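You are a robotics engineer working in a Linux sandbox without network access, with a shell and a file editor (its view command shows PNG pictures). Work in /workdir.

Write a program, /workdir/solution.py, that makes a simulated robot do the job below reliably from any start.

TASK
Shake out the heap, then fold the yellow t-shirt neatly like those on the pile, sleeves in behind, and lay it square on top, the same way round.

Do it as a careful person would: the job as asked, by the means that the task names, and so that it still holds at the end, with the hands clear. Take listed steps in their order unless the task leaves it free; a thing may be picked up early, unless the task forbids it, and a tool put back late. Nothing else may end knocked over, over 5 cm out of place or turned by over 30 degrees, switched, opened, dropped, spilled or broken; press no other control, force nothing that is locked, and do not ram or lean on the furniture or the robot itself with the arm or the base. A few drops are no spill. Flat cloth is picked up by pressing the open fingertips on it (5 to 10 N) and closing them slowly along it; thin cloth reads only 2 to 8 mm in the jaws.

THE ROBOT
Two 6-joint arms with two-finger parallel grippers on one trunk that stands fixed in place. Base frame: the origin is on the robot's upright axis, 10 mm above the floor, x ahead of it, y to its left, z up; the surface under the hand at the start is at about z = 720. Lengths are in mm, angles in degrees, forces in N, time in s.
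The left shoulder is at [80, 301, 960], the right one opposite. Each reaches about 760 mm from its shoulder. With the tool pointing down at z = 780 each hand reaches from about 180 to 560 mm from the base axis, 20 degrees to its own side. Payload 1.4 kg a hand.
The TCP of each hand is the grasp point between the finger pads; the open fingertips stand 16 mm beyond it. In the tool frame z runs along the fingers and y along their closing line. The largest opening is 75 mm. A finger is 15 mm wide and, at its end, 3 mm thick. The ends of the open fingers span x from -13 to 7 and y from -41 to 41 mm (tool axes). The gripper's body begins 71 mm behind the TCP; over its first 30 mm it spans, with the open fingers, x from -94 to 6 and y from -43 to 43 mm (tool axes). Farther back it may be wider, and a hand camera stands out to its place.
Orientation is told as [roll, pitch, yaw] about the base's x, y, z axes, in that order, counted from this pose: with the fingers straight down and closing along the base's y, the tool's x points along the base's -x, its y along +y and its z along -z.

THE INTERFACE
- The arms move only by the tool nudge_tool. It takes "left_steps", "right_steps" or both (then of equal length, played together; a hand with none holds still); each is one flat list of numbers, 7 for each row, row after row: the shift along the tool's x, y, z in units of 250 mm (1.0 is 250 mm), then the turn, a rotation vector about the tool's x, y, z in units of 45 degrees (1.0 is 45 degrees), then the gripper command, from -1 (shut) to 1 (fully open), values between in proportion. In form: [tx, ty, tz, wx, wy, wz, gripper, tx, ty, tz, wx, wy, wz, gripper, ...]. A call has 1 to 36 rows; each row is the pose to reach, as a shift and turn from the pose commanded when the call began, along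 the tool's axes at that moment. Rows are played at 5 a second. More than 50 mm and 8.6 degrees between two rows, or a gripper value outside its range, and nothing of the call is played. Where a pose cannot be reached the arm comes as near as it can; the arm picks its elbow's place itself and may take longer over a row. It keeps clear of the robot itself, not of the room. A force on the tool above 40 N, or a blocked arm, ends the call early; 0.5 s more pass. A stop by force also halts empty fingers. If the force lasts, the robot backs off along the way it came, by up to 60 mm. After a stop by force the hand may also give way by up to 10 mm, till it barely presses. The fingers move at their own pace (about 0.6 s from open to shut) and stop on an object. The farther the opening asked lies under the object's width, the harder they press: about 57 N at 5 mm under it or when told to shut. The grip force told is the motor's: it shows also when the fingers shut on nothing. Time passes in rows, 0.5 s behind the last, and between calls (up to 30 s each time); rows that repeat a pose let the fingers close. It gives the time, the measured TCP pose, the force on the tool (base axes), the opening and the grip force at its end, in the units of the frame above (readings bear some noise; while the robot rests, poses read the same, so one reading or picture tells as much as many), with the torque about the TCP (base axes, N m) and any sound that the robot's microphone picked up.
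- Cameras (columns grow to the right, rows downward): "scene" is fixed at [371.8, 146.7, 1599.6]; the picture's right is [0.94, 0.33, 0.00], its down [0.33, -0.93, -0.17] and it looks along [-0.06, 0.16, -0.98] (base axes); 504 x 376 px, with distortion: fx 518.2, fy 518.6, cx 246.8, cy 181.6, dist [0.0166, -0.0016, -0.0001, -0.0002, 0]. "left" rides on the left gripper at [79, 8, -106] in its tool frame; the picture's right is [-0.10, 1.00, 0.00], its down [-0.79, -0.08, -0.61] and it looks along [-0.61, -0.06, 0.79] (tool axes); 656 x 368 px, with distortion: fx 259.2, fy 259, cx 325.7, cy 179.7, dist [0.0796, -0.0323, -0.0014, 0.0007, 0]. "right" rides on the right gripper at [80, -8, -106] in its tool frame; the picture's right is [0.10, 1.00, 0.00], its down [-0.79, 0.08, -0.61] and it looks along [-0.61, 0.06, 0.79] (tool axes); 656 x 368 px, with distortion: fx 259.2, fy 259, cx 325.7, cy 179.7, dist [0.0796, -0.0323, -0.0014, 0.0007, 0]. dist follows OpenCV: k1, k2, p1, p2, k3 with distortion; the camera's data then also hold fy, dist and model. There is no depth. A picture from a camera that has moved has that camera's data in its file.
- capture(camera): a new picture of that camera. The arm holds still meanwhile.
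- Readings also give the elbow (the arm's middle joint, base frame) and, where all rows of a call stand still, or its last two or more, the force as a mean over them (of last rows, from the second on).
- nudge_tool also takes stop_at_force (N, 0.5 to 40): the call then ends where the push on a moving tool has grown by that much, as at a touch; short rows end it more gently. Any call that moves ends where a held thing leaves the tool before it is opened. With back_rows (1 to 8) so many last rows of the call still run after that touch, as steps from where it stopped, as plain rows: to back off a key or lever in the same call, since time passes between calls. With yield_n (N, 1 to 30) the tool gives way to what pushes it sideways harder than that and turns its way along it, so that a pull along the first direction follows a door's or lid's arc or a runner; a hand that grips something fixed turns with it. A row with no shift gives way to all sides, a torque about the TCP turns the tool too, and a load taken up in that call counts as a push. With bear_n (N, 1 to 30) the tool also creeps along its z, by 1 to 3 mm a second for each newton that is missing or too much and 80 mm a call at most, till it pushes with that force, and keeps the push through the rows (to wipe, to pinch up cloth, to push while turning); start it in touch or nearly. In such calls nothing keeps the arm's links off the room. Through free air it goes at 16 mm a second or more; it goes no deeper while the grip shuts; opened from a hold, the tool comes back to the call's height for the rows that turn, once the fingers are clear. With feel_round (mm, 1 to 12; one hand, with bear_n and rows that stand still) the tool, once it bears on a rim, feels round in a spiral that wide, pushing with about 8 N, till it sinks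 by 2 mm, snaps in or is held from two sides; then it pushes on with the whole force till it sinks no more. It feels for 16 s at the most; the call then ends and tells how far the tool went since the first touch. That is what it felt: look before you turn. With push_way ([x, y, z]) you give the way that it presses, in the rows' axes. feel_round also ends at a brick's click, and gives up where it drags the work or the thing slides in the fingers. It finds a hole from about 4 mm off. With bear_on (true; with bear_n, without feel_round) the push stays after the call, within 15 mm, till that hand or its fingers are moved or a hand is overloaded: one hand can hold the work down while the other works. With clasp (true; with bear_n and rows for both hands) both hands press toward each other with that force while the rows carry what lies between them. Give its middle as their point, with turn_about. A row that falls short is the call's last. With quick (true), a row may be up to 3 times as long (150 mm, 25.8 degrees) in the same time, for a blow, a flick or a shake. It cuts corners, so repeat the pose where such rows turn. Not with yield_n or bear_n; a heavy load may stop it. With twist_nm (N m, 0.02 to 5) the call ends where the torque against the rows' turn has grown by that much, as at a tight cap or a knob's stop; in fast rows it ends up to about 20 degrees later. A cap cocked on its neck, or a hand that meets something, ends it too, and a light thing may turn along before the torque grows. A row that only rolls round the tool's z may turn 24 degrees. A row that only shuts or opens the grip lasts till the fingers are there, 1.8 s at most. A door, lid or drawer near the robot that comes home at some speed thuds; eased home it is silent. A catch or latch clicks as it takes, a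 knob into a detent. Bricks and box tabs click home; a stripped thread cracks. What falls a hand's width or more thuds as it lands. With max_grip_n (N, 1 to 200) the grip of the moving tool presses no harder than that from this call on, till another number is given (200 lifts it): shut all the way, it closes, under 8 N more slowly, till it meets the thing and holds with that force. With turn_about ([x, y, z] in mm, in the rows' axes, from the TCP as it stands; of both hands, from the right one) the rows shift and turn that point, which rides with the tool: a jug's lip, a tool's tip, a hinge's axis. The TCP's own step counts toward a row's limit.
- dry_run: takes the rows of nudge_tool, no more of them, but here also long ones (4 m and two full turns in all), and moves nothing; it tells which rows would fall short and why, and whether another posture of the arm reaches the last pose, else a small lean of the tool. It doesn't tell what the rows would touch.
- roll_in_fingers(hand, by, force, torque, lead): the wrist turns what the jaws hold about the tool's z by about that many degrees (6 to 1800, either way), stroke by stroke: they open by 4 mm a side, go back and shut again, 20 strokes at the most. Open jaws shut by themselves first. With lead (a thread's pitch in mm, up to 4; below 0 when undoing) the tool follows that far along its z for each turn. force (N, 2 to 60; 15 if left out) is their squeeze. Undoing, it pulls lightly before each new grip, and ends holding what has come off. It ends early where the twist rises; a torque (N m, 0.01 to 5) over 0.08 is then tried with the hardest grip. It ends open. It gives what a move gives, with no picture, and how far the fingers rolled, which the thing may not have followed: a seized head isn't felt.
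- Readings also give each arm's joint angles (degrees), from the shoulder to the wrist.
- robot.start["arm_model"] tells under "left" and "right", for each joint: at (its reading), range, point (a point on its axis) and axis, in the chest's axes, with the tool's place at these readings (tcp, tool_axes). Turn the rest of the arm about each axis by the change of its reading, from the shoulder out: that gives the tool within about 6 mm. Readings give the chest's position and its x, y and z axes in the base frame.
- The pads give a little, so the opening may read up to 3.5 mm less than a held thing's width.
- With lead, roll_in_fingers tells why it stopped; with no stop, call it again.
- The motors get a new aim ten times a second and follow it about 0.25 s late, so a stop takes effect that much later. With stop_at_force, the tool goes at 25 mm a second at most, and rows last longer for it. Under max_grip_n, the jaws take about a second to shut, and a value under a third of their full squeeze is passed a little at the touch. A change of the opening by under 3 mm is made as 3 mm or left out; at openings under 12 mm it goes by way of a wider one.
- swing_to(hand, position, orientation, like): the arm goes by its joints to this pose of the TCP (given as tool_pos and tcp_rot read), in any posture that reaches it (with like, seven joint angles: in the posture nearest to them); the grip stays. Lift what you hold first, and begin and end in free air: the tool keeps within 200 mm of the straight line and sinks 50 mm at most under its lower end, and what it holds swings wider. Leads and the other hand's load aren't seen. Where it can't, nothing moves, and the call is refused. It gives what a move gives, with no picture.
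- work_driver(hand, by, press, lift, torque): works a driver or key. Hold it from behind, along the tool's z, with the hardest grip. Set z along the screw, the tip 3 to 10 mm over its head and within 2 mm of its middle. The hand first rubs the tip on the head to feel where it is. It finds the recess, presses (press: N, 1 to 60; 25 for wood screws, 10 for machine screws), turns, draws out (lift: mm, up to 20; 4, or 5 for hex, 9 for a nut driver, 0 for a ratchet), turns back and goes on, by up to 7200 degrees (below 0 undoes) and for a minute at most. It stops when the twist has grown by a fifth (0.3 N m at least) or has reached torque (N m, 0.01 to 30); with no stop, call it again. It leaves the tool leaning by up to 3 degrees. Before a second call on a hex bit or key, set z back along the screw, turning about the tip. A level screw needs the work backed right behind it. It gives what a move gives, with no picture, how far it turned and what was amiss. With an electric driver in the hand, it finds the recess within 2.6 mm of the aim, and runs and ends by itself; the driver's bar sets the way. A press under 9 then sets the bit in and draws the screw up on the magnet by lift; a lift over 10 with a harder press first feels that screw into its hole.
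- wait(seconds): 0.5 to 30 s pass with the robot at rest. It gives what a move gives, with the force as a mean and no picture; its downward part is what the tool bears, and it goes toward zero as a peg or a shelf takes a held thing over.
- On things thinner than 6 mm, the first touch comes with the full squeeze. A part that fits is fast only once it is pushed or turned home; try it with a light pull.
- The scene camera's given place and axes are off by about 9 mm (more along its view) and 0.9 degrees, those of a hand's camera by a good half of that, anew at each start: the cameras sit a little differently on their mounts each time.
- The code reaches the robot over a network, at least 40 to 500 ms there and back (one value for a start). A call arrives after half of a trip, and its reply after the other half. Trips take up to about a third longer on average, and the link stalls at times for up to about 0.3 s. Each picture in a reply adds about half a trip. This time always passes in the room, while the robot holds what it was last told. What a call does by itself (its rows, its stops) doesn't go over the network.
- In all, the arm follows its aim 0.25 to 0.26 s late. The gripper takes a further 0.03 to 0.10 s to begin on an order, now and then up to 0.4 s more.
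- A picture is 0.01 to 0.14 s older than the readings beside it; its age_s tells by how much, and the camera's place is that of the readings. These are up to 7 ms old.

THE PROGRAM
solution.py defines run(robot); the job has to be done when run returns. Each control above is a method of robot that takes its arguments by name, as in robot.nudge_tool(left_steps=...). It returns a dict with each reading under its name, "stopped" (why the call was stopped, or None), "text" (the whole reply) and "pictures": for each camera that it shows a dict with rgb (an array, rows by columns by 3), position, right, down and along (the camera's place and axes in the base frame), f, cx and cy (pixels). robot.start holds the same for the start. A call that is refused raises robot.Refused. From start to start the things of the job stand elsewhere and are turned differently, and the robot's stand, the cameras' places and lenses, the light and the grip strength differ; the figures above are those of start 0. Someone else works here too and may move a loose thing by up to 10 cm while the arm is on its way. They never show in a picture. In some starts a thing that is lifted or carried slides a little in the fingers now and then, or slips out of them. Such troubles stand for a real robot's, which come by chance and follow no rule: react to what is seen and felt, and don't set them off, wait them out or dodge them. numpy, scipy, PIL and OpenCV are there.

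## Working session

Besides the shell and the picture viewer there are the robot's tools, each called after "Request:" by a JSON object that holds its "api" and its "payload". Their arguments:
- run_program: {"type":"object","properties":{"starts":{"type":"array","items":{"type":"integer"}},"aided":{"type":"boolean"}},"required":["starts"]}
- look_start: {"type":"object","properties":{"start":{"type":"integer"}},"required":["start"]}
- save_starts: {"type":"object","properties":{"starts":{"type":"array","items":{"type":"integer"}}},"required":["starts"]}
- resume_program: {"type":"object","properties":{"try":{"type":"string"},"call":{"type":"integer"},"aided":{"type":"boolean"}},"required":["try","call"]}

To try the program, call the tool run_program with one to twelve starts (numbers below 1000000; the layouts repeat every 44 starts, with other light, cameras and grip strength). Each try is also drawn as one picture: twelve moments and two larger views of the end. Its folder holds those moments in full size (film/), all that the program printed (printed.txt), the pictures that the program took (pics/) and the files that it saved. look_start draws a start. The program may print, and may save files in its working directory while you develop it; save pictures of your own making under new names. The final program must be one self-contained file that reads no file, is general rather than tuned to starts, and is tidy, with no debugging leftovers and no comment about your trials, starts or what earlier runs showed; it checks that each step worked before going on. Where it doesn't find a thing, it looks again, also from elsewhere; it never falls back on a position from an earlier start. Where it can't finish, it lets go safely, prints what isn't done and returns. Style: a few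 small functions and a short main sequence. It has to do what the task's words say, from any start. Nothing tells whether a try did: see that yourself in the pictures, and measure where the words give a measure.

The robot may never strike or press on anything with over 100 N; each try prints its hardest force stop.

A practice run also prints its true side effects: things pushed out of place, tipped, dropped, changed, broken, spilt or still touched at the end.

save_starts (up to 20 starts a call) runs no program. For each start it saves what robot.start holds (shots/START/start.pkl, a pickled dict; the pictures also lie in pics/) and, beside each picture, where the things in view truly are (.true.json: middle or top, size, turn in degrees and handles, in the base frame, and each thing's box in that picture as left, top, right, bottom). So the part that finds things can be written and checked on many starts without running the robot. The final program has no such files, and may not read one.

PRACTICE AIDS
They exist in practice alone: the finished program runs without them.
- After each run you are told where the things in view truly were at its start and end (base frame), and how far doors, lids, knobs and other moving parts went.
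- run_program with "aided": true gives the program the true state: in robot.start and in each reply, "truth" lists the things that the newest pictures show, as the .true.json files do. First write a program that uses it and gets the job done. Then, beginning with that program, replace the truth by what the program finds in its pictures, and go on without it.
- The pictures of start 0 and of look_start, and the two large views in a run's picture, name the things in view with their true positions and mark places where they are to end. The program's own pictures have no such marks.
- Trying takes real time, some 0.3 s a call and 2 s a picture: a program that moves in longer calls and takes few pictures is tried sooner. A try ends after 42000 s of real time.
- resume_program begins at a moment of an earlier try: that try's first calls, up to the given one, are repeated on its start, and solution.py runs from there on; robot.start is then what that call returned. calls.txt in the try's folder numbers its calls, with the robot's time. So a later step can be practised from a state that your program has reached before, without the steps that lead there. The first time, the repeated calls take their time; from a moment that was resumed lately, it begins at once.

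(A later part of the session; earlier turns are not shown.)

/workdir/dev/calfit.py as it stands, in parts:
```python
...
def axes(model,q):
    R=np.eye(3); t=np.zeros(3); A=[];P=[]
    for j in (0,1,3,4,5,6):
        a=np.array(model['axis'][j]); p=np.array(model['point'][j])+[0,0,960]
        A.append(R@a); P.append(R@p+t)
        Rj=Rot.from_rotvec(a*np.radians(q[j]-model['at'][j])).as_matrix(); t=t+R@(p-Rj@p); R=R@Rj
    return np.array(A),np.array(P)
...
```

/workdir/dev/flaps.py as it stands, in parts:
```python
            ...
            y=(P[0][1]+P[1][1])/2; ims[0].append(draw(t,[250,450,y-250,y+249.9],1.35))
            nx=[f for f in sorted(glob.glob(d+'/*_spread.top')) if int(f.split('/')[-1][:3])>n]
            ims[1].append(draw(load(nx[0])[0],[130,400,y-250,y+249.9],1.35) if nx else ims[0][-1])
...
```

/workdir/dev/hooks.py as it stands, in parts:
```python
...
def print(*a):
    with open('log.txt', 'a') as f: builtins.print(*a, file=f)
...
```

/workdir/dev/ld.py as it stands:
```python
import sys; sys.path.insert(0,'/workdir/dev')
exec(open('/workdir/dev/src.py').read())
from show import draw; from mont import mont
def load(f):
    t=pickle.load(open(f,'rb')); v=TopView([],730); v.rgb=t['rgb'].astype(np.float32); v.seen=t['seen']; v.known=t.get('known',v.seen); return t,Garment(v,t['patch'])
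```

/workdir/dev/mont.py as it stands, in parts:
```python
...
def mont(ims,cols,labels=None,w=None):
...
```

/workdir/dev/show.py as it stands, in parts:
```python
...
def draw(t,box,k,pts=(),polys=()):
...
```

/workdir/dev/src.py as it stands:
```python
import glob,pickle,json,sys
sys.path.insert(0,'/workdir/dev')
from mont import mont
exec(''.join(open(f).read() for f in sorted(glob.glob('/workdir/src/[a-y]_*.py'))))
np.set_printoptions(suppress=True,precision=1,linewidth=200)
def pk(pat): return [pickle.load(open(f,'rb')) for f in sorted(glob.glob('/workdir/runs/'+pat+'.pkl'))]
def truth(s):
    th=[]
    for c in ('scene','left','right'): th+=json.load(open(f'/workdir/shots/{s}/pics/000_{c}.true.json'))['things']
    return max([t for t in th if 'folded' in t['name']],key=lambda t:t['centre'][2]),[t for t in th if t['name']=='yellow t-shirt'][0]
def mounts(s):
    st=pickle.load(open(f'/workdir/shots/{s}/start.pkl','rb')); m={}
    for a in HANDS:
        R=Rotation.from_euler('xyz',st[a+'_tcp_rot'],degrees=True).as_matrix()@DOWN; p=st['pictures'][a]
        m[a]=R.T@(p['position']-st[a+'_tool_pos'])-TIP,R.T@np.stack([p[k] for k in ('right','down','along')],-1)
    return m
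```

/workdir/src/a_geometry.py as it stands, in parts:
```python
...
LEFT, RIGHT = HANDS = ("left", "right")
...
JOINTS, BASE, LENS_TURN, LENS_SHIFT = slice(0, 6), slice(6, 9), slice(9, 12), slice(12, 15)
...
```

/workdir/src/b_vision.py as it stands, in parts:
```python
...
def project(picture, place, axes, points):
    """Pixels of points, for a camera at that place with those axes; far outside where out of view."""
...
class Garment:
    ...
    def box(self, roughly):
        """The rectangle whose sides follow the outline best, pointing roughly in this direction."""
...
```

```bash
cd /workdir && python3 - <<'E'
exec(open('dev/ld.py').read())
import glob
fs=sorted(glob.glob('runs/097_start56/*_spread.top'))
sel=[f for f in fs if int(f.split('/')[-1][:3]) in (141,152,169,190,256,276,296,405,414,423,432)] 
print([f.split('/')[-1][:3] for f in fs])
sel=fs[4:7]+fs[12:15]+fs[20:24]
cv2.imwrite('view/a.png',mont([draw(pickle.load(open(f,'rb')),[150,720,60,740],2.3) for f in sel],5,[f.split('/')[-1][:3] for f in sel]))
E
```

```text
['091', '100', '111', '121', '141', '152', '169', '180', '190', '208', '222', '242', '256', '274', '296', '311', '326', '341', '368', '383', '405', '416', '427', '438', '449', '460', '471', '482', '493', '504', '515', '526', '537', '548', '559', '570', '581', '592', '603', '614', '625', '636', '647']
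```

View /workdir/view/a.png

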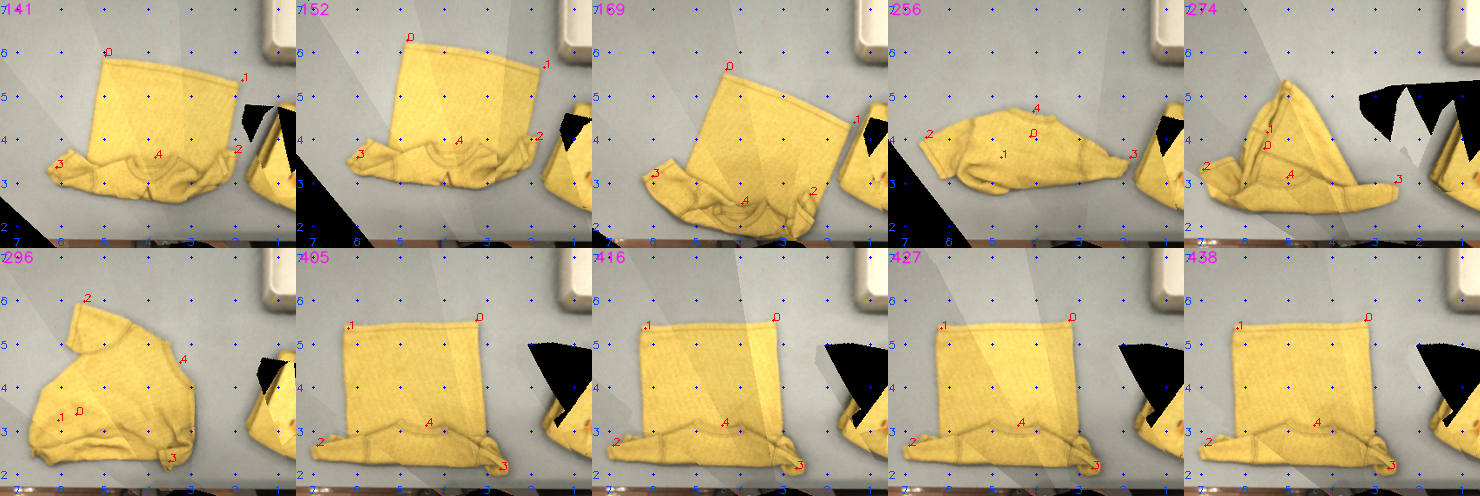

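```bash
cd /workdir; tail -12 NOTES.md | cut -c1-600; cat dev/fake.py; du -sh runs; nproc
```

```text
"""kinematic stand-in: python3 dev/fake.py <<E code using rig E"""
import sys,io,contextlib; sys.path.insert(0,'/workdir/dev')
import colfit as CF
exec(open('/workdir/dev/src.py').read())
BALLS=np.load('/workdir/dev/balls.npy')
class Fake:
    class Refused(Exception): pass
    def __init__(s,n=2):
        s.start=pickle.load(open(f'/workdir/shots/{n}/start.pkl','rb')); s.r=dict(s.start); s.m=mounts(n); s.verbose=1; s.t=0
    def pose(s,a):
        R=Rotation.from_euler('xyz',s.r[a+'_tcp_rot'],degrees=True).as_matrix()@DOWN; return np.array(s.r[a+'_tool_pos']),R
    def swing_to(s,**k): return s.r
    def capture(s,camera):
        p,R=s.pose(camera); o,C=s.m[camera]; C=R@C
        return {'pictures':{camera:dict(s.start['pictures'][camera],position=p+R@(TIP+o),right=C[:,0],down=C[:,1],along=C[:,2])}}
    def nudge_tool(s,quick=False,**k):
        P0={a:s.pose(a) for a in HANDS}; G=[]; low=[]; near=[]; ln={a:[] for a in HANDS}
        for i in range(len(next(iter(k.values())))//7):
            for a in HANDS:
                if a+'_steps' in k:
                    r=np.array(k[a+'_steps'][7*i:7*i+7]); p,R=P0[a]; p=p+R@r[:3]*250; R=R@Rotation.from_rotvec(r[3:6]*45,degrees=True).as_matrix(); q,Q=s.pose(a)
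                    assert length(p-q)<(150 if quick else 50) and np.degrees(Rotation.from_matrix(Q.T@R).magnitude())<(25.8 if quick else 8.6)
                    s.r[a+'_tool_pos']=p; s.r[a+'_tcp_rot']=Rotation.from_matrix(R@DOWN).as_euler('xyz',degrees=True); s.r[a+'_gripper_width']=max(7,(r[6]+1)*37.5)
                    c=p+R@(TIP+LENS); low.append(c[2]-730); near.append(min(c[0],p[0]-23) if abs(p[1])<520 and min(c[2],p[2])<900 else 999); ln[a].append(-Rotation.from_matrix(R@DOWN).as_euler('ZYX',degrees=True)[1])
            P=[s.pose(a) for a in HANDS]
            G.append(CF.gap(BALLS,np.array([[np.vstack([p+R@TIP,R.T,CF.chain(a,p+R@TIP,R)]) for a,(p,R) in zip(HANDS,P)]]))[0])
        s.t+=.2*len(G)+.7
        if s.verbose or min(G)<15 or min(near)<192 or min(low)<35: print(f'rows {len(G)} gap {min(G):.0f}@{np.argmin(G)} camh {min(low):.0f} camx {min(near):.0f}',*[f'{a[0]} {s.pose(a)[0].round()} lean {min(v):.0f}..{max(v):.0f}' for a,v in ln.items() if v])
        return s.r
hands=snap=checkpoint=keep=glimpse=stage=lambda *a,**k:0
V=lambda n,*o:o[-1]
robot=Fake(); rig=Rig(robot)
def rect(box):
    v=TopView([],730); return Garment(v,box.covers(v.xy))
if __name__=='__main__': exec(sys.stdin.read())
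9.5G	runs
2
```

```bash
cd /workdir && grep -E '^near|^laid' runs/097_start{46,52,53,57,58,91,93,103,104,105}/log.txt | sed 's/runs.097_start//; s/.log.txt//' | tr '\n' ';' | cut -c1-3500; python3 dev/flaps.py 097_start99,097_start46,097_start103,097_start104,097_start105 4
```

```text
46:laid off [ 1. -9.] 2 667.0;46:near [243. 444.] [645. 489.] 0.95;46:near [294. 438.] [677. 305.] 0.94;46:near [274. 288.] [679. 309.] 0.95;52:laid off [12.  3.] -2 654.0;52:near [242. 459.] [647. 464.] 0.95;52:near [298. 442.] [677. 301.] 0.93;52:near [275. 296.] [680. 307.] 0.95;52:near [275. 284.] [680. 308.] 0.95;53:laid off [ 18. -11.] -3 662.0;53:laid off [0. 8.] -3 650.0;53:near [234. 428.] [639. 435.] 0.92;53:near [282. 414.] [669. 292.] 0.94;53:near [268. 286.] [673. 298.] 0.93;53:laid off [ 34. -78.] -1 712.0;53:laid off [  7. -34.] -7 675.0;53:laid off [-4. -7.] -10 652.0;57:laid off [14.  3.] -3 645.0;57:near [237. 464.] [642. 459.] 0.94;57:near [297. 445.] [676. 304.] 0.92;57:near [271. 289.] [676. 311.] 0.93;58:laid off [ 8. -1.] 0 658.0;58:near [247. 436.] [651. 471.] 0.95;58:near [293. 432.] [675. 298.] 0.94;58:near [273. 291.] [678. 304.] 0.95;58:laid off [ 40. -79.] 1 705.0;58:laid off [  5. -18.] -2 660.0;91:laid off [-8. -2.] -2 666.0;91:near [239. 457.] [644. 455.] 0.97;91:near [295. 438.] [675. 300.] 0.95;91:near [270. 289.] [674. 310.] 0.95;91:laid off [ 69. -90.] -3 704.0;91:laid off [  6. -12.] -5 654.0;93:laid off [-7.  4.] 0 660.0;93:near [251. 441.] [654. 476.] 0.95;93:near [297. 438.] [679. 302.] 0.94;93:near [278. 291.] [683. 308.] 0.95;103:laid off [-3. -5.] 0 669.0;103:near [239. 457.] [643. 479.] 0.93;103:near [295. 441.] [676. 303.] 0.92;103:near [275. 291.] [679. 306.] 0.94;104:laid off [ 8. -1.] -1 653.0;104:near [243. 455.] [648. 464.] 0.92;104:near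 [281. 430.] [669. 315.] 0.92;104:near [282. 283.] [684. 336.] 0.92;104:near [261. 289.] [666. 296.] 0.91;105:laid off [ 4. -2.] -1 658.0;105:near [236. 458.] [641. 467.] 0.97;105:near [295. 442.] [675. 303.] 0.95;105:near [272. 289.] [676. 316.] 0.96;105:near [273. 290.] [678. 293.] 0.96;105:laid off [  60. -131.] -4 739.0;105:laid off [  1. -16.] -6 651.0;Traceback (most recent call last):
  File "/workdir/dev/flaps.py", line 8, in <module>
    n=int([x for x in L[:i] if x.startswith('CHECKPOINT')][-1].split()[-1]); t,g=load(f'{d}/{n:03d}_spread.top')
                                                                                 ~~~~^^^^^^^^^^^^^^^^^^^^^^^^^^^
  File "<string>", line 5, in load
FileNotFoundError: [Errno 2] No such file or directory: '/workdir/runs/097_start105/426_spread.top'
```

View /workdir/view/a.png

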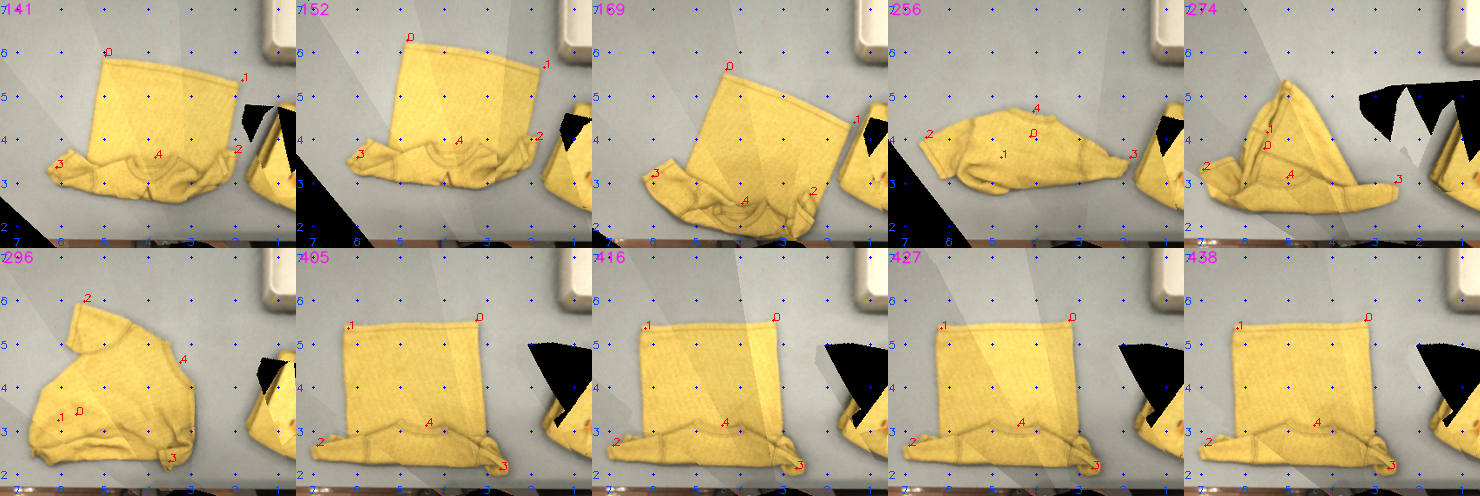

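```bash
cd /workdir && sed -i "s|t,g=load(f'{d}/{n:03d}_spread.top')|t,g=load(glob.glob(f'{d}/{n:03d}_*.top')[0])|; s|glob.glob(d+'/\*_spread.top')|glob.glob(d+'/*.top')|" dev/flaps.py && python3 dev/flaps.py 097_start99,097_start46,097_start103,097_start104,097_start93 4
```

```text
(no output)
```

View /workdir/view/a.png

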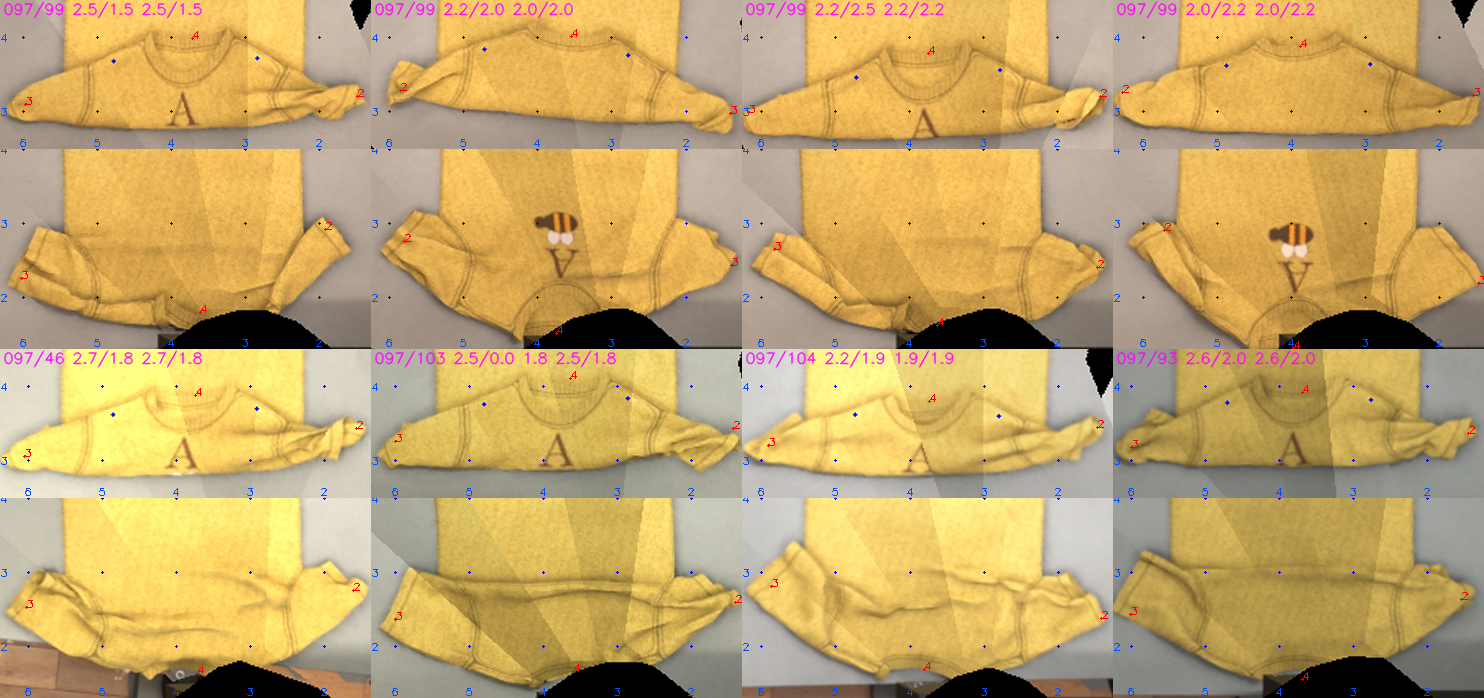

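```bash
cd /workdir && python3 - <<'E'
exec(open('dev/ld.py').read())
import glob
fs=sum([sorted(glob.glob(f'runs/097_start{s}/*.hand.png'))[:8 if s==99 else 2] for s in (99,46,103,104,93)],[])
cv2.imwrite('view/a.png',mont([cv2.imread(f)[20:190,40:220] for f in fs],8,[f.split('start')[1][:10] for f in fs]))
E
```

```text
(no output)
```

View /workdir/view/a.png

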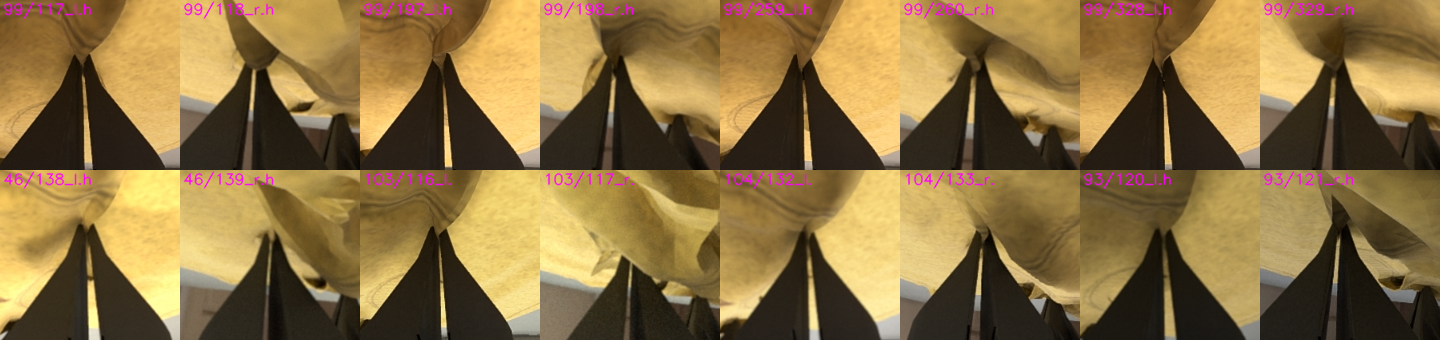

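```bash
cd /workdir && python3 - <<'E'
exec(open('dev/ld.py').read())
import glob
ims=[];lab=[]
for d in sorted(glob.glob('runs/097_*')):
    rig=pickle.load(open(sorted(glob.glob(d+'/rig*.pk'))[0],'rb'))
    for h in HANDS:
        f=sorted(glob.glob(f'{d}/*_{h[0]}.hand.png'))[0]; p=pickle.load(open(sorted(glob.glob(f'{d}/*cal_{h}.pkl'))[0],'rb'))
        off,lens=rig['mount'][h]; e=rig['error'][h]
        px=project(p,off+e[LENS_SHIFT],Rotation.from_rotvec(e[LENS_TURN],degrees=True).as_matrix()@lens,np.array([[0,0,0],[8,0,0.]]))-[200,70]
        im=cv2.resize(cv2.imread(f)[55:115,95:155],None,fx=3,fy=3,interpolation=cv2.INTER_CUBIC)
        for q in px: cv2.circle(im,tuple(((q-[95,55])*3+1).round().astype(int).tolist()),2,(255,255,0),-1)
        ims.append(im); lab.append(d.split('start')[1]+h[0])
cv2.imwrite('view/a.png',mont(ims,8,lab))
E
```

```text
(no output)
```

View /workdir/view/a.png

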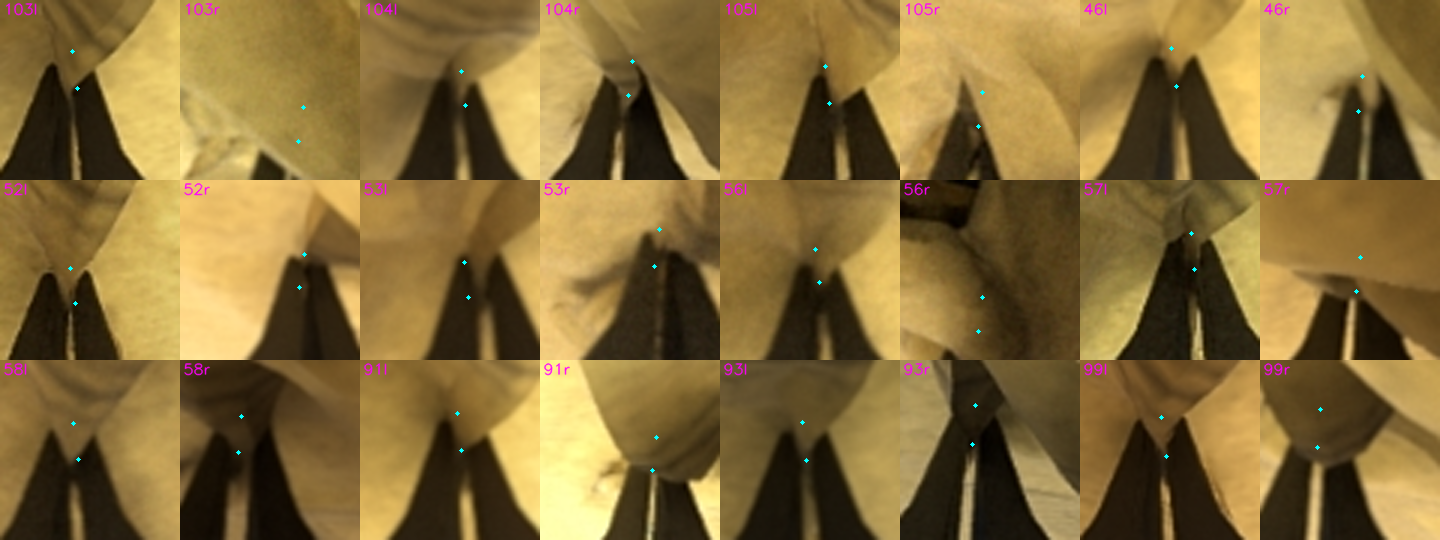

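```bash
cd /workdir && python3 - <<'E'
exec(open('dev/ld.py').read())
import glob
for d in sorted(glob.glob('runs/097_*')):
    fs=sorted(glob.glob(d+'/*_end.top'))
    if not fs: continue
    t=pickle.load(open(fs[-1],'rb')); t0=pickle.load(open(sorted(glob.glob(d+'/*_cal.top'))[0],'rb'))
    if '103' in d: print(t['shirt']); print(t['pile'])
    last=[p for p in (pickle.load(open(f,'rb'))['pile'] for f in sorted(glob.glob(d+'/*.top'))[-1:])][0]
    print(d[-3:], t0['pile']['centre'],t0['pile']['yaw'],t0['pile']['size'],'|',t['pile']['centre'],t['pile']['yaw'],t['pile']['size'],'|',last['centre'],last['yaw'], t['shirt'].get('size'))
E
grep -A28 FORCED runs/097_start52/log.txt | grep -v '^TRUE' | cut -c1-130 | sed -n '6,20p'
```

```text
{'name': 'yellow t-shirt', 'centre': [289.0, -77.0, 777.0], 'corners': [[175.0, -150.0, 769.0], [368.0, -189.0, 772.0], [414.0, -20.0, 770.0], [220.0, 32.0, 770.0]], 'top_z': 797.0, 'own_corners': [[353.0, -69.0, 773.0], [338.0, -109.0, 773.0], [349.0, -48.0, 785.0], [290.0, -59.0, 772.0]], 'lies_open': 0.28, 'neck': [381.0, -114.0, 766.0]}
{'name': 'folded yellow t-shirt', 'centre': [303.0, -72.0, 754.0], 'size': [189.0, 229.0, 21.0], 'yaw': -107.0, 'tilt': 0, 'foot_top_z': [744.0, 764.0]}
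103 [303.0, -72.0, 754.0] -107.0 [189.0, 229.0, 21.0] | [303.0, -72.0, 754.0] -107.0 [189.0, 229.0, 21.0] | [303.0, -72.0, 754.0] -107.0 None
104 [425.0, -104.0, 766.0] -74.0 [189.0, 229.0, 21.0] | [425.0, -103.0, 766.0] -74.0 [189.0, 229.0, 21.0] | [425.0, -103.0, 766.0] -74.0 None
105 [351.0, -211.0, 764.0] -79.0 [189.0, 229.0, 21.0] | [351.0, -209.0, 764.0] -79.0 [189.0, 229.0, 21.0] | [351.0, -209.0, 764.0] -79.0 None
t46 [338.0, -150.0, 755.0] -115.0 [189.0, 229.0, 21.0] | [339.0, -149.0, 755.0] -115.0 [189.0, 229.0, 21.0] | [339.0, -149.0, 755.0] -115.0 None
t52 [322.0, -106.0, 755.0] -67.0 [189.0, 229.0, 21.0] | [322.0, -105.0, 755.0] -66.0 [189.0, 229.0, 21.0] | [322.0, -105.0, 755.0] -66.0 None
t53 [403.0, -84.0, 752.0] -103.0 [189.0, 229.0, 21.0] | [413.0, -62.0, 752.0] -99.0 [189.0, 229.0, 21.0] | [413.0, -62.0, 752.0] -99.0 None
t57 [386.0, 31.0, 766.0] -104.0 [189.0, 229.0, 21.0] | [386.0, 31.0, 766.0] -104.0 [189.0, 229.0, 21.0] | [386.0, 31.0, 766.0] -104.0 None
t58 [344.0, -106.0, 761.0] -87.0 [189.0, 229.0, 21.0] | [344.0, -104.0, 761.0] -87.0 [189.0, 229.0, 21.0] | [344.0, -104.0, 761.0] -87.0 None
t91 [391.0, -192.0, 766.0] -77.0 [189.0, 229.0, 21.0] | [391.0, -191.0, 766.0] -77.0 [189.0, 229.0, 21.0] | [391.0, -191.0, 766.0] -77.0 None
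t93 [347.0, -103.0, 761.0] -89.0 [189.0, 229.0, 21.0] | [347.0, -103.0, 761.0] -89.0 [189.0, 229.0, 21.0] | [347.0, -103.0, 761.0] -89.0 None
[300 t=450 w=2312] R [ 324 -115   95] l0 e[1 0 1] g26.1 
[301 t=456 w=2361] R [ 321 -117   57] l-1 e[-2 -1 -3] g0.0 
[302 t=461 w=2418] R [ 326 -115   57] l-1 e[-3 -2 -4] g0.0 
[303 t=465 w=2478] R [ 337 -109   58] l0 e[-1  0 -3] g0.0 
[304] own [[351, -49, 776], [341, -109, 774], [318, -52, 792], [276, -77, 785], [413, -76, 767]] open 0.29 top 79
[305 t=467 w=2496] L [229 641 220] l10 e[-1  1 -2] g50.2 R [ 337 -110   60] l-0 e[-1  0  0] g50.2 
[306 t=468 w=2509] L [228 641 219] l10 e[-2  1 -2] g74.9 
[307 t=470 w=2518] R [ 294 -475  240] l10 e[ 3  4 -2] g74.9 
[308 t=471 w=2519] R [ 292 -478  240] l10 e[ 1  1 -2] g74.9 
[309 t=474 w=2520] L [467 270 339] l-18 e[-1 -7 -8] g74.9 
[311 t=475 w=2521] L [453 400 345] l-18 e[-2 -4 -2] g74.9 
[313 t=476 w=2522] L [402 522 346] l-18 e[-2  2 -1] g74.9 
[315 t=478 w=2524] L [440 151 349] l-18 e[-1 -1  3] g74.9 
[317 t=481 w=2526] L [314 617 346] l-18 e[-5  1 -1] g74.9 
[319 t=483 w=2528] L [373  35 344] l-17 e[-3 -6 -2] g74.9 
```

```bash
cd /workdir && python3 - <<'E'
exec(open('dev/ld.py').read())
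import glob
last=None
for f in sorted(glob.glob('runs/097_start53/*.pkl')):
    p=pickle.load(open(f,'rb'))['pile']
    if p and p!=last: print(f.split('/')[-1],p['centre'],p['yaw']); last=p
E
grep -E 'CHECKPOINT|^pile' runs/097_start53/log.txt | tr '\n' ';' | cut -c1-600; echo; for s in 46 53 57 58 91 93 103 104 105; do grep -A28 FORCED runs/097_start$s/log.txt | grep -E '\] R .* g[0-9]\.' | sed 's/.* g//' | tr '\n' ' '; echo -n '; '; done; grep -h -E '^edge|^scoop|VAR' runs/097_*/log.txt | cut -c1-18 | tr '\n' ';'
```

```text
005_cal_right.pkl [403.0, -84.0, 752.0] -103.0
284_end_right.pkl [413.0, -62.0, 752.0] -99.0
pile [387.4 -82.5] -13 [212.4 179.2] 29 [-33.6  -3.1];CHECKPOINT spread 81;CHECKPOINT spread 88;CHECKPOINT spread 129;CHECKPOINT spread 142;CHECKPOINT spread 159;CHECKPOINT spread 170;CHECKPOINT right 170;CHECKPOINT sides 209;CHECKPOINT across 227;CHECKPOINT across 245;pile [387.3 -82.6] -13 [212.7 178. ] 31 [-32.   -0.7];CHECKPOINT end 266;CHECKPOINT spread 327;CHECKPOINT spread 345;CHECKPOINT spread 365;CHECKPOINT spread 379;CHECKPOINT spread 399;CHECKPOINT spread 412;CHECKPOINT spread 425;CHECKPOINT spread 442;CHECKPOINT spread 485;

1.8  1.8  1.8  ; 0.0  1.6  1.6  1.2  ; 0.0  1.8  1.8  1.8  ; 1.3  1.3  1.3  ; 1.7  1.7  1.7  ; 0.0  1.7  1.7  1.7  ; 1.8  1.8  1.8  ; 0.0  1.8  1.8  1.8  2.5  ; 0.0  3.6  3.6  3.4  2.7  ; VAR span 60;edge left -2.85792;edge right 0.86006;scoop 38 7.2 6.8;VAR span 66;edge left 1.922245;edge right -2.9219;scoop 32 5.0 4.6;scoop 40 7.0 6.8;VAR span 66;edge left 1.134712;edge right -1.2717;scoop 32 7.0 7.0;VAR span 60;edge left 1.986973;edge right -4.9674;scoop 34 7.1 6.9;VAR span 60;edge left 0.458512;edge right -10.277;scoop 34 9.6 7.6;VAR span 60;edge left 6.710345;edge right -0.3503;scoop 39 6.0 8.4;scoop 47 6.8;VAR span 66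;edge left -0.99695;edge right -1.3087;scoop 36 7.5 6.6;VAR span 66;edge left 0.311109;edge right 4.66193;scoop 30 6.9 7.1;VAR span 66;edge left -0.93996;edge right -3.9393;scoop 31 6.8 6.5;VAR span 60;edge left 2.568100;edge right -5.4936;scoop 40 7.9 6.9;
```

```bash
cd /workdir && awk '/CHECKPOINT across 245/,/CHECKPOINT end/' runs/097_start53/log.txt | cut -c1-150 | tail -12; awk '/CHECKPOINT end/,/^END/' runs/097_start53/log.txt | cut -c1-100 | head -5;  python3 - <<'E'
exec(open('dev/ld.py').read())
import glob
ims=[]
for s in (53,103,46):
    f=glob.glob(f'runs/097_start{s}/*over_scene.png')[0]; ims.append(cv2.resize(cv2.imread(f)[170:376,120:400],None,fx=1.7,fy=1.7))
cv2.imwrite('view/b.png',mont(ims,3,['53','103','46']))
E
python3 dev/neat.py 097 across 5; python3 -c "
import cv2,numpy as np
a=cv2.imread('view/a.png');b=cv2.imread('view/b.png');a=cv2.copyMakeBorder(a,0,0,0,b.shape[1]-a.shape[1],0);cv2.imwrite('view/a.png',np.vstack([b,a]))"; ls runs/097_start53/film
```

```text
[258 t=446 w=2069] L [381 356  12] l-1 e[-3 -2 -1] g6.0 R [398 232  13] l13 e[ 3  0 -1] g8.4 
scoop 39 6.0 8.4
[259 t=452 w=2164] L [380 346  14] l-2 e[-4 -4  1] g6.8 
scoop 47 6.8
[260 t=455 w=2236] L [328 348 221] l29 e[-6 -4 -3] g6.8 R [347 225 220] l31 e[ 1  3 -4] g8.2 
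[261 t=460 w=2325] L [293   4 225] l31 e[-6 -2  1] g6.6 R [ 269 -115  231] l33 e[3 6 8] g8.2 
[262 t=462 w=2360] L [294   2 196] l31 e[-5 -4  2] g6.6 R [ 269 -115  201] l33 e[3 6 7] g8.2 
[263] own [[327, -51, 906], [285, -80, 913], [297, -15, 907], [274, -38, 880], [357, -89, 911]] open 0.18 top 235
[264 t=467 w=2472] L [428 -36  54] l1 e[-2 -7 11] g6.8 R [ 403 -151   48] l2 e[6 4 5] g8.2 
[265 t=471 w=2517] L [443  27 122] l-1 e[-1  0 -5] g39.8 R [ 380 -210  124] l-0 e[-3  1 -2] g39.8 
[266 t=473 w=2519] L [231 653 219] l11 e[ 1 13 -2] g74.6 
CHECKPOINT end 266
CHECKPOINT end 266
[267 t=475 w=2519] R [ 422 -126   98] l-0 e[-5  7  2] g74.8 
[268 t=478 w=2539] R [ 424 -132   93] l-0 e[-2  1 -4] g74.8 
[269 t=478 w=2540] R [444 -55  96] l0 e[-1  0  0] g74.8 
[270 t=482 w=2560] R [445 -54  93] l-0 e[ 0  1 -4] g74.8 
00_0s.png
01_36s.png
02_73s.png
03_128s.png
04_181s.png
05_258s.png
06_362s.png
07_436s.png
08_544s.png
09_651s.png
10_770s.png
11_881s.png
```

View /workdir/view/a.png

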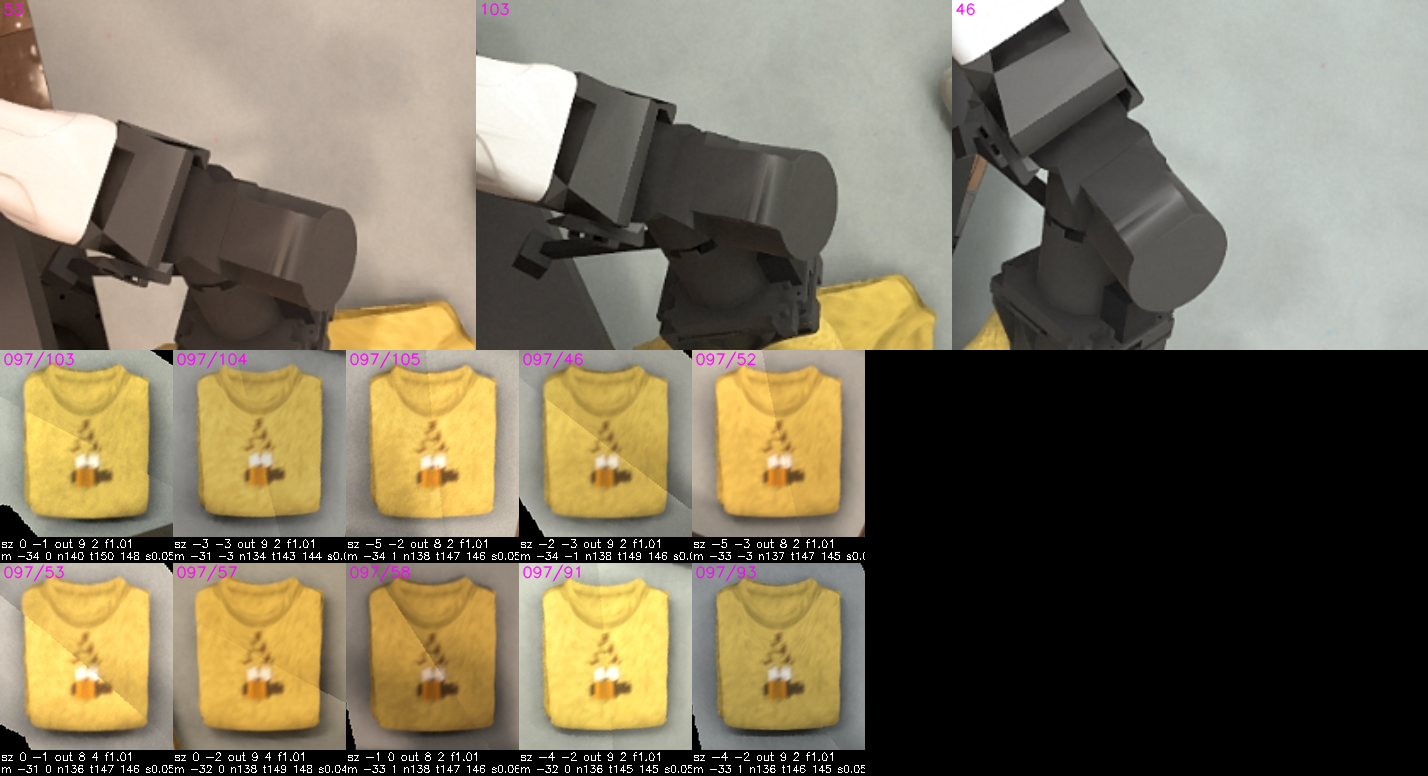

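```bash
cd /workdir && python3 - <<'E'
exec(open('dev/ld.py').read())
import glob,re
for d in sorted(glob.glob('runs/09[57]_*')):
    fs=sorted(glob.glob(d+'/rig*.pk'))
    if not fs: continue
    rig=pickle.load(open(fs[0],'rb')); t0=pickle.load(open(sorted(glob.glob(d+'/*_cal.top'))[0],'rb')); p=t0['pile']
    L=open(d+'/log.txt').read().split('\n'); k=[i for i,l in enumerate(L) if l.startswith('CHECKPOINT end')]
    s=''
    if k:
        e=pickle.load(open(sorted(glob.glob(d+'/*.top'))[-1],'rb'))['pile']
        s=str(re.findall(r' (\d+)\] l',L[k[0]-3]))+str(np.subtract(e['centre'],p['centre'])[:2])
    print(d[5:],'top est %.0f true %.0f  table err %.0f'%(rig['ph'],p['foot_top_z'][1]-rig['table'],rig['table']-(p['foot_top_z'][1]-42)),'Rz %.0f Lz %.0f'%(rig['error'][RIGHT][8],rig['error'][LEFT][8]),s)
E
cat shots/2/pics/*right*.true.json | head -c 1800
```

```text
095_start46 top est 40 true 43  table err -1 Rz -11 Lz -1 ['322'][2. 2.]
095_start51 top est 42 true 43  table err -1 Rz -10 Lz -0 ['327'][0. 0.]
095_start52 top est 43 true 47  table err -5 Rz -10 Lz -3 
095_start53 top est 31 true 35  table err 7 Rz 2 Lz -1 
095_start54 top est 43 true 47  table err -5 Rz -14 Lz -1 
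095_start56 top est 33 true 35  table err 7 Rz -4 Lz 2 ['328'][-13. -13.]
095_start57 top est 39 true 43  table err -1 Rz -6 Lz -0 
095_start58 top est 37 true 39  table err 3 Rz -6 Lz -1 
095_start60 top est 39 true 44  table err -2 Rz -6 Lz -1 ['328'][0. 0.]
095_start62 top est 40 true 39  table err 3 Rz -11 Lz -0 ['329'][0. 0.]
095_start63 top est 39 true 41  table err 1 Rz -6 Lz -0 
097_start103 top est 40 true 42  table err 0 Rz -4 Lz -0 ['59', '56'][0. 0.]
097_start104 top est 38 true 41  table err 1 Rz -7 Lz -1 ['58', '55'][0. 1.]
097_start105 top est 42 true 47  table err -5 Rz -10 Lz -2 ['63', '58'][0. 2.]
097_start46 top est 39 true 42  table err -0 Rz -12 Lz -0 ['58', '54'][1. 1.]
097_start52 top est 41 true 44  table err -2 Rz -10 Lz -2 ['60', '58'][0. 1.]
097_start53 top est 31 true 34  table err 8 Rz -2 Lz 1 ['54', '48'][10. 22.]
097_start56 top est 36 true 37  table err 5 Rz -7 Lz 2 
097_start57 top est 39 true 43  table err -1 Rz -7 Lz 0 ['59', '56'][0. 0.]
097_start58 top est 35 true 38  table err 4 Rz -6 Lz -1 ['55', '52'][0. 2.]
097_start91 top est 44 true 49  table err -7 Rz -9 Lz -1 ['64', '62'][0. 1.]
097_start93 top est 41 true 44  table err -2 Rz -9 Lz -3 ['62', '57'][0. 0.]
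097_start99 top est 38 true 41  table err 1 Rz -3 Lz -2 
{"time_s": 0.0, "things": [{"name": "yellow t-shirt", "centre": [433.0, 175.0, 765.0], "corners": [[327.0, 115.0, 737.0], [372.0, 80.0, 737.0], [555.0, 209.0, 741.0], [488.0, 268.0, 735.0]], "top_z": 844.0, "own_corners": [[429.0, 96.0, 735.0], [428.0, 168.0, 734.0], [536.0, 213.0, 734.0], [351.0, 129.0, 734.0]], "lies_open": 0.2, "neck": [465.0, 256.0, 738.0], "box": [366, 116, 502, 238]}, {"name": "folded yellow t-shirt", "centre": [338.0, -150.0, 764.0], "size": [189.0, 229.0, 21.0], "yaw": -115.0, "tilt": 0, "foot_top_z": [754.0, 775.0], "box": [109, -15, 299, 184]}, {"name": "folded yellow t-shirt", "centre": [348.0, -148.0, 743.0], "size": [189.0, 229.0, 21.0], "yaw": -118.0, "tilt": 0, "foot_top_z": [731.0, 755.0], "box": [179, -12, 304, 184]}]}
```

```bash
cd /workdir && cat > dev/strips.py <<'E'
import sys,glob; exec(open('/workdir/dev/ld.py').read())
ims=[];lab=[]
for d in sum([sorted(glob.glob(f'/workdir/runs/{r}_*')) for r in sys.argv[1].split(',')],[]):
    fs=sorted(glob.glob(f'{d}/*_sides.top')); ac=sorted(glob.glob(f'{d}/*_across.top'))
    if not ac: continue
    col=[]
    for f,hu in (([x for x in fs if x<ac[0]][-1],225),(ac[0],130)):
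        t,g=load(f); b=g.box(0); k=1.55; uu,vv=np.meshgrid(np.arange(hu,-hu,-k),np.arange(115,-115,-k),indexing='ij')
        P=(b.middle+uu[...,None]*b.axes[0]+vv[...,None]*b.axes[1]-g.view.low)/2
        im=cv2.remap(t['rgb'],P[...,::-1].astype(np.float32),None,cv2.INTER_CUBIC)[...,::-1].copy(); im[::6,im.shape[1]//2]=(255,0,0); col.append(im)
    ims.append(np.vstack(col)); lab.append(d.split('start')[-1])
cv2.imwrite('/workdir/view/a.png',mont(ims,int(sys.argv[2]),lab))
E
python3 dev/strips.py 097 10; grep -h '^turn in' runs/097_start{105,46,58,104}/log.txt | cut -c1-70 | tr -s ' ' | tr '\n' ';'
```

```text
turn in [592. 318.] [ 368.5 -144.1] [365. -24.1] 40;turn in [380. 264.] [ 156.2 -196.8] [110. 40.9] 40;turn in [624. 436.] [361.9 143.1] [365. 24.1] 40;turn in [414. 490.] [152.3 198.7] [110. -40.9] 40;turn in [612. 340.] [ 369.1 -144.4] [365. -23.3] 40;turn in [402. 256.] [ 150.8 -203.5] [110. 41.7] 40;turn in [620. 452.] [363.8 145.9] [365. 23.3] 40;turn in [414. 482.] [159.6 186.4] [110. -41.7] 40;turn in [612. 326.] [ 368.5 -140.3] [365. -23.3] 40;turn in [386. 236.] [ 136.5 -213.5] [110. 41.7] 40;turn in [620. 446.] [361.9 143.7] [365. 23.3] 40;turn in [430. 488.] [173.4 191.7] [110. -41.7] 40;turn in [586. 316.] [ 360.7 -140.6] [365. -23.1] 40;turn in [386. 250.] [ 161.5 -208.8] [110. 41.9] 40;turn in [610. 438.] [361.9 142.8] [365. 23.1] 40;turn in [426. 474.] [178.6 182.2] [110. -41.9] 40;
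```

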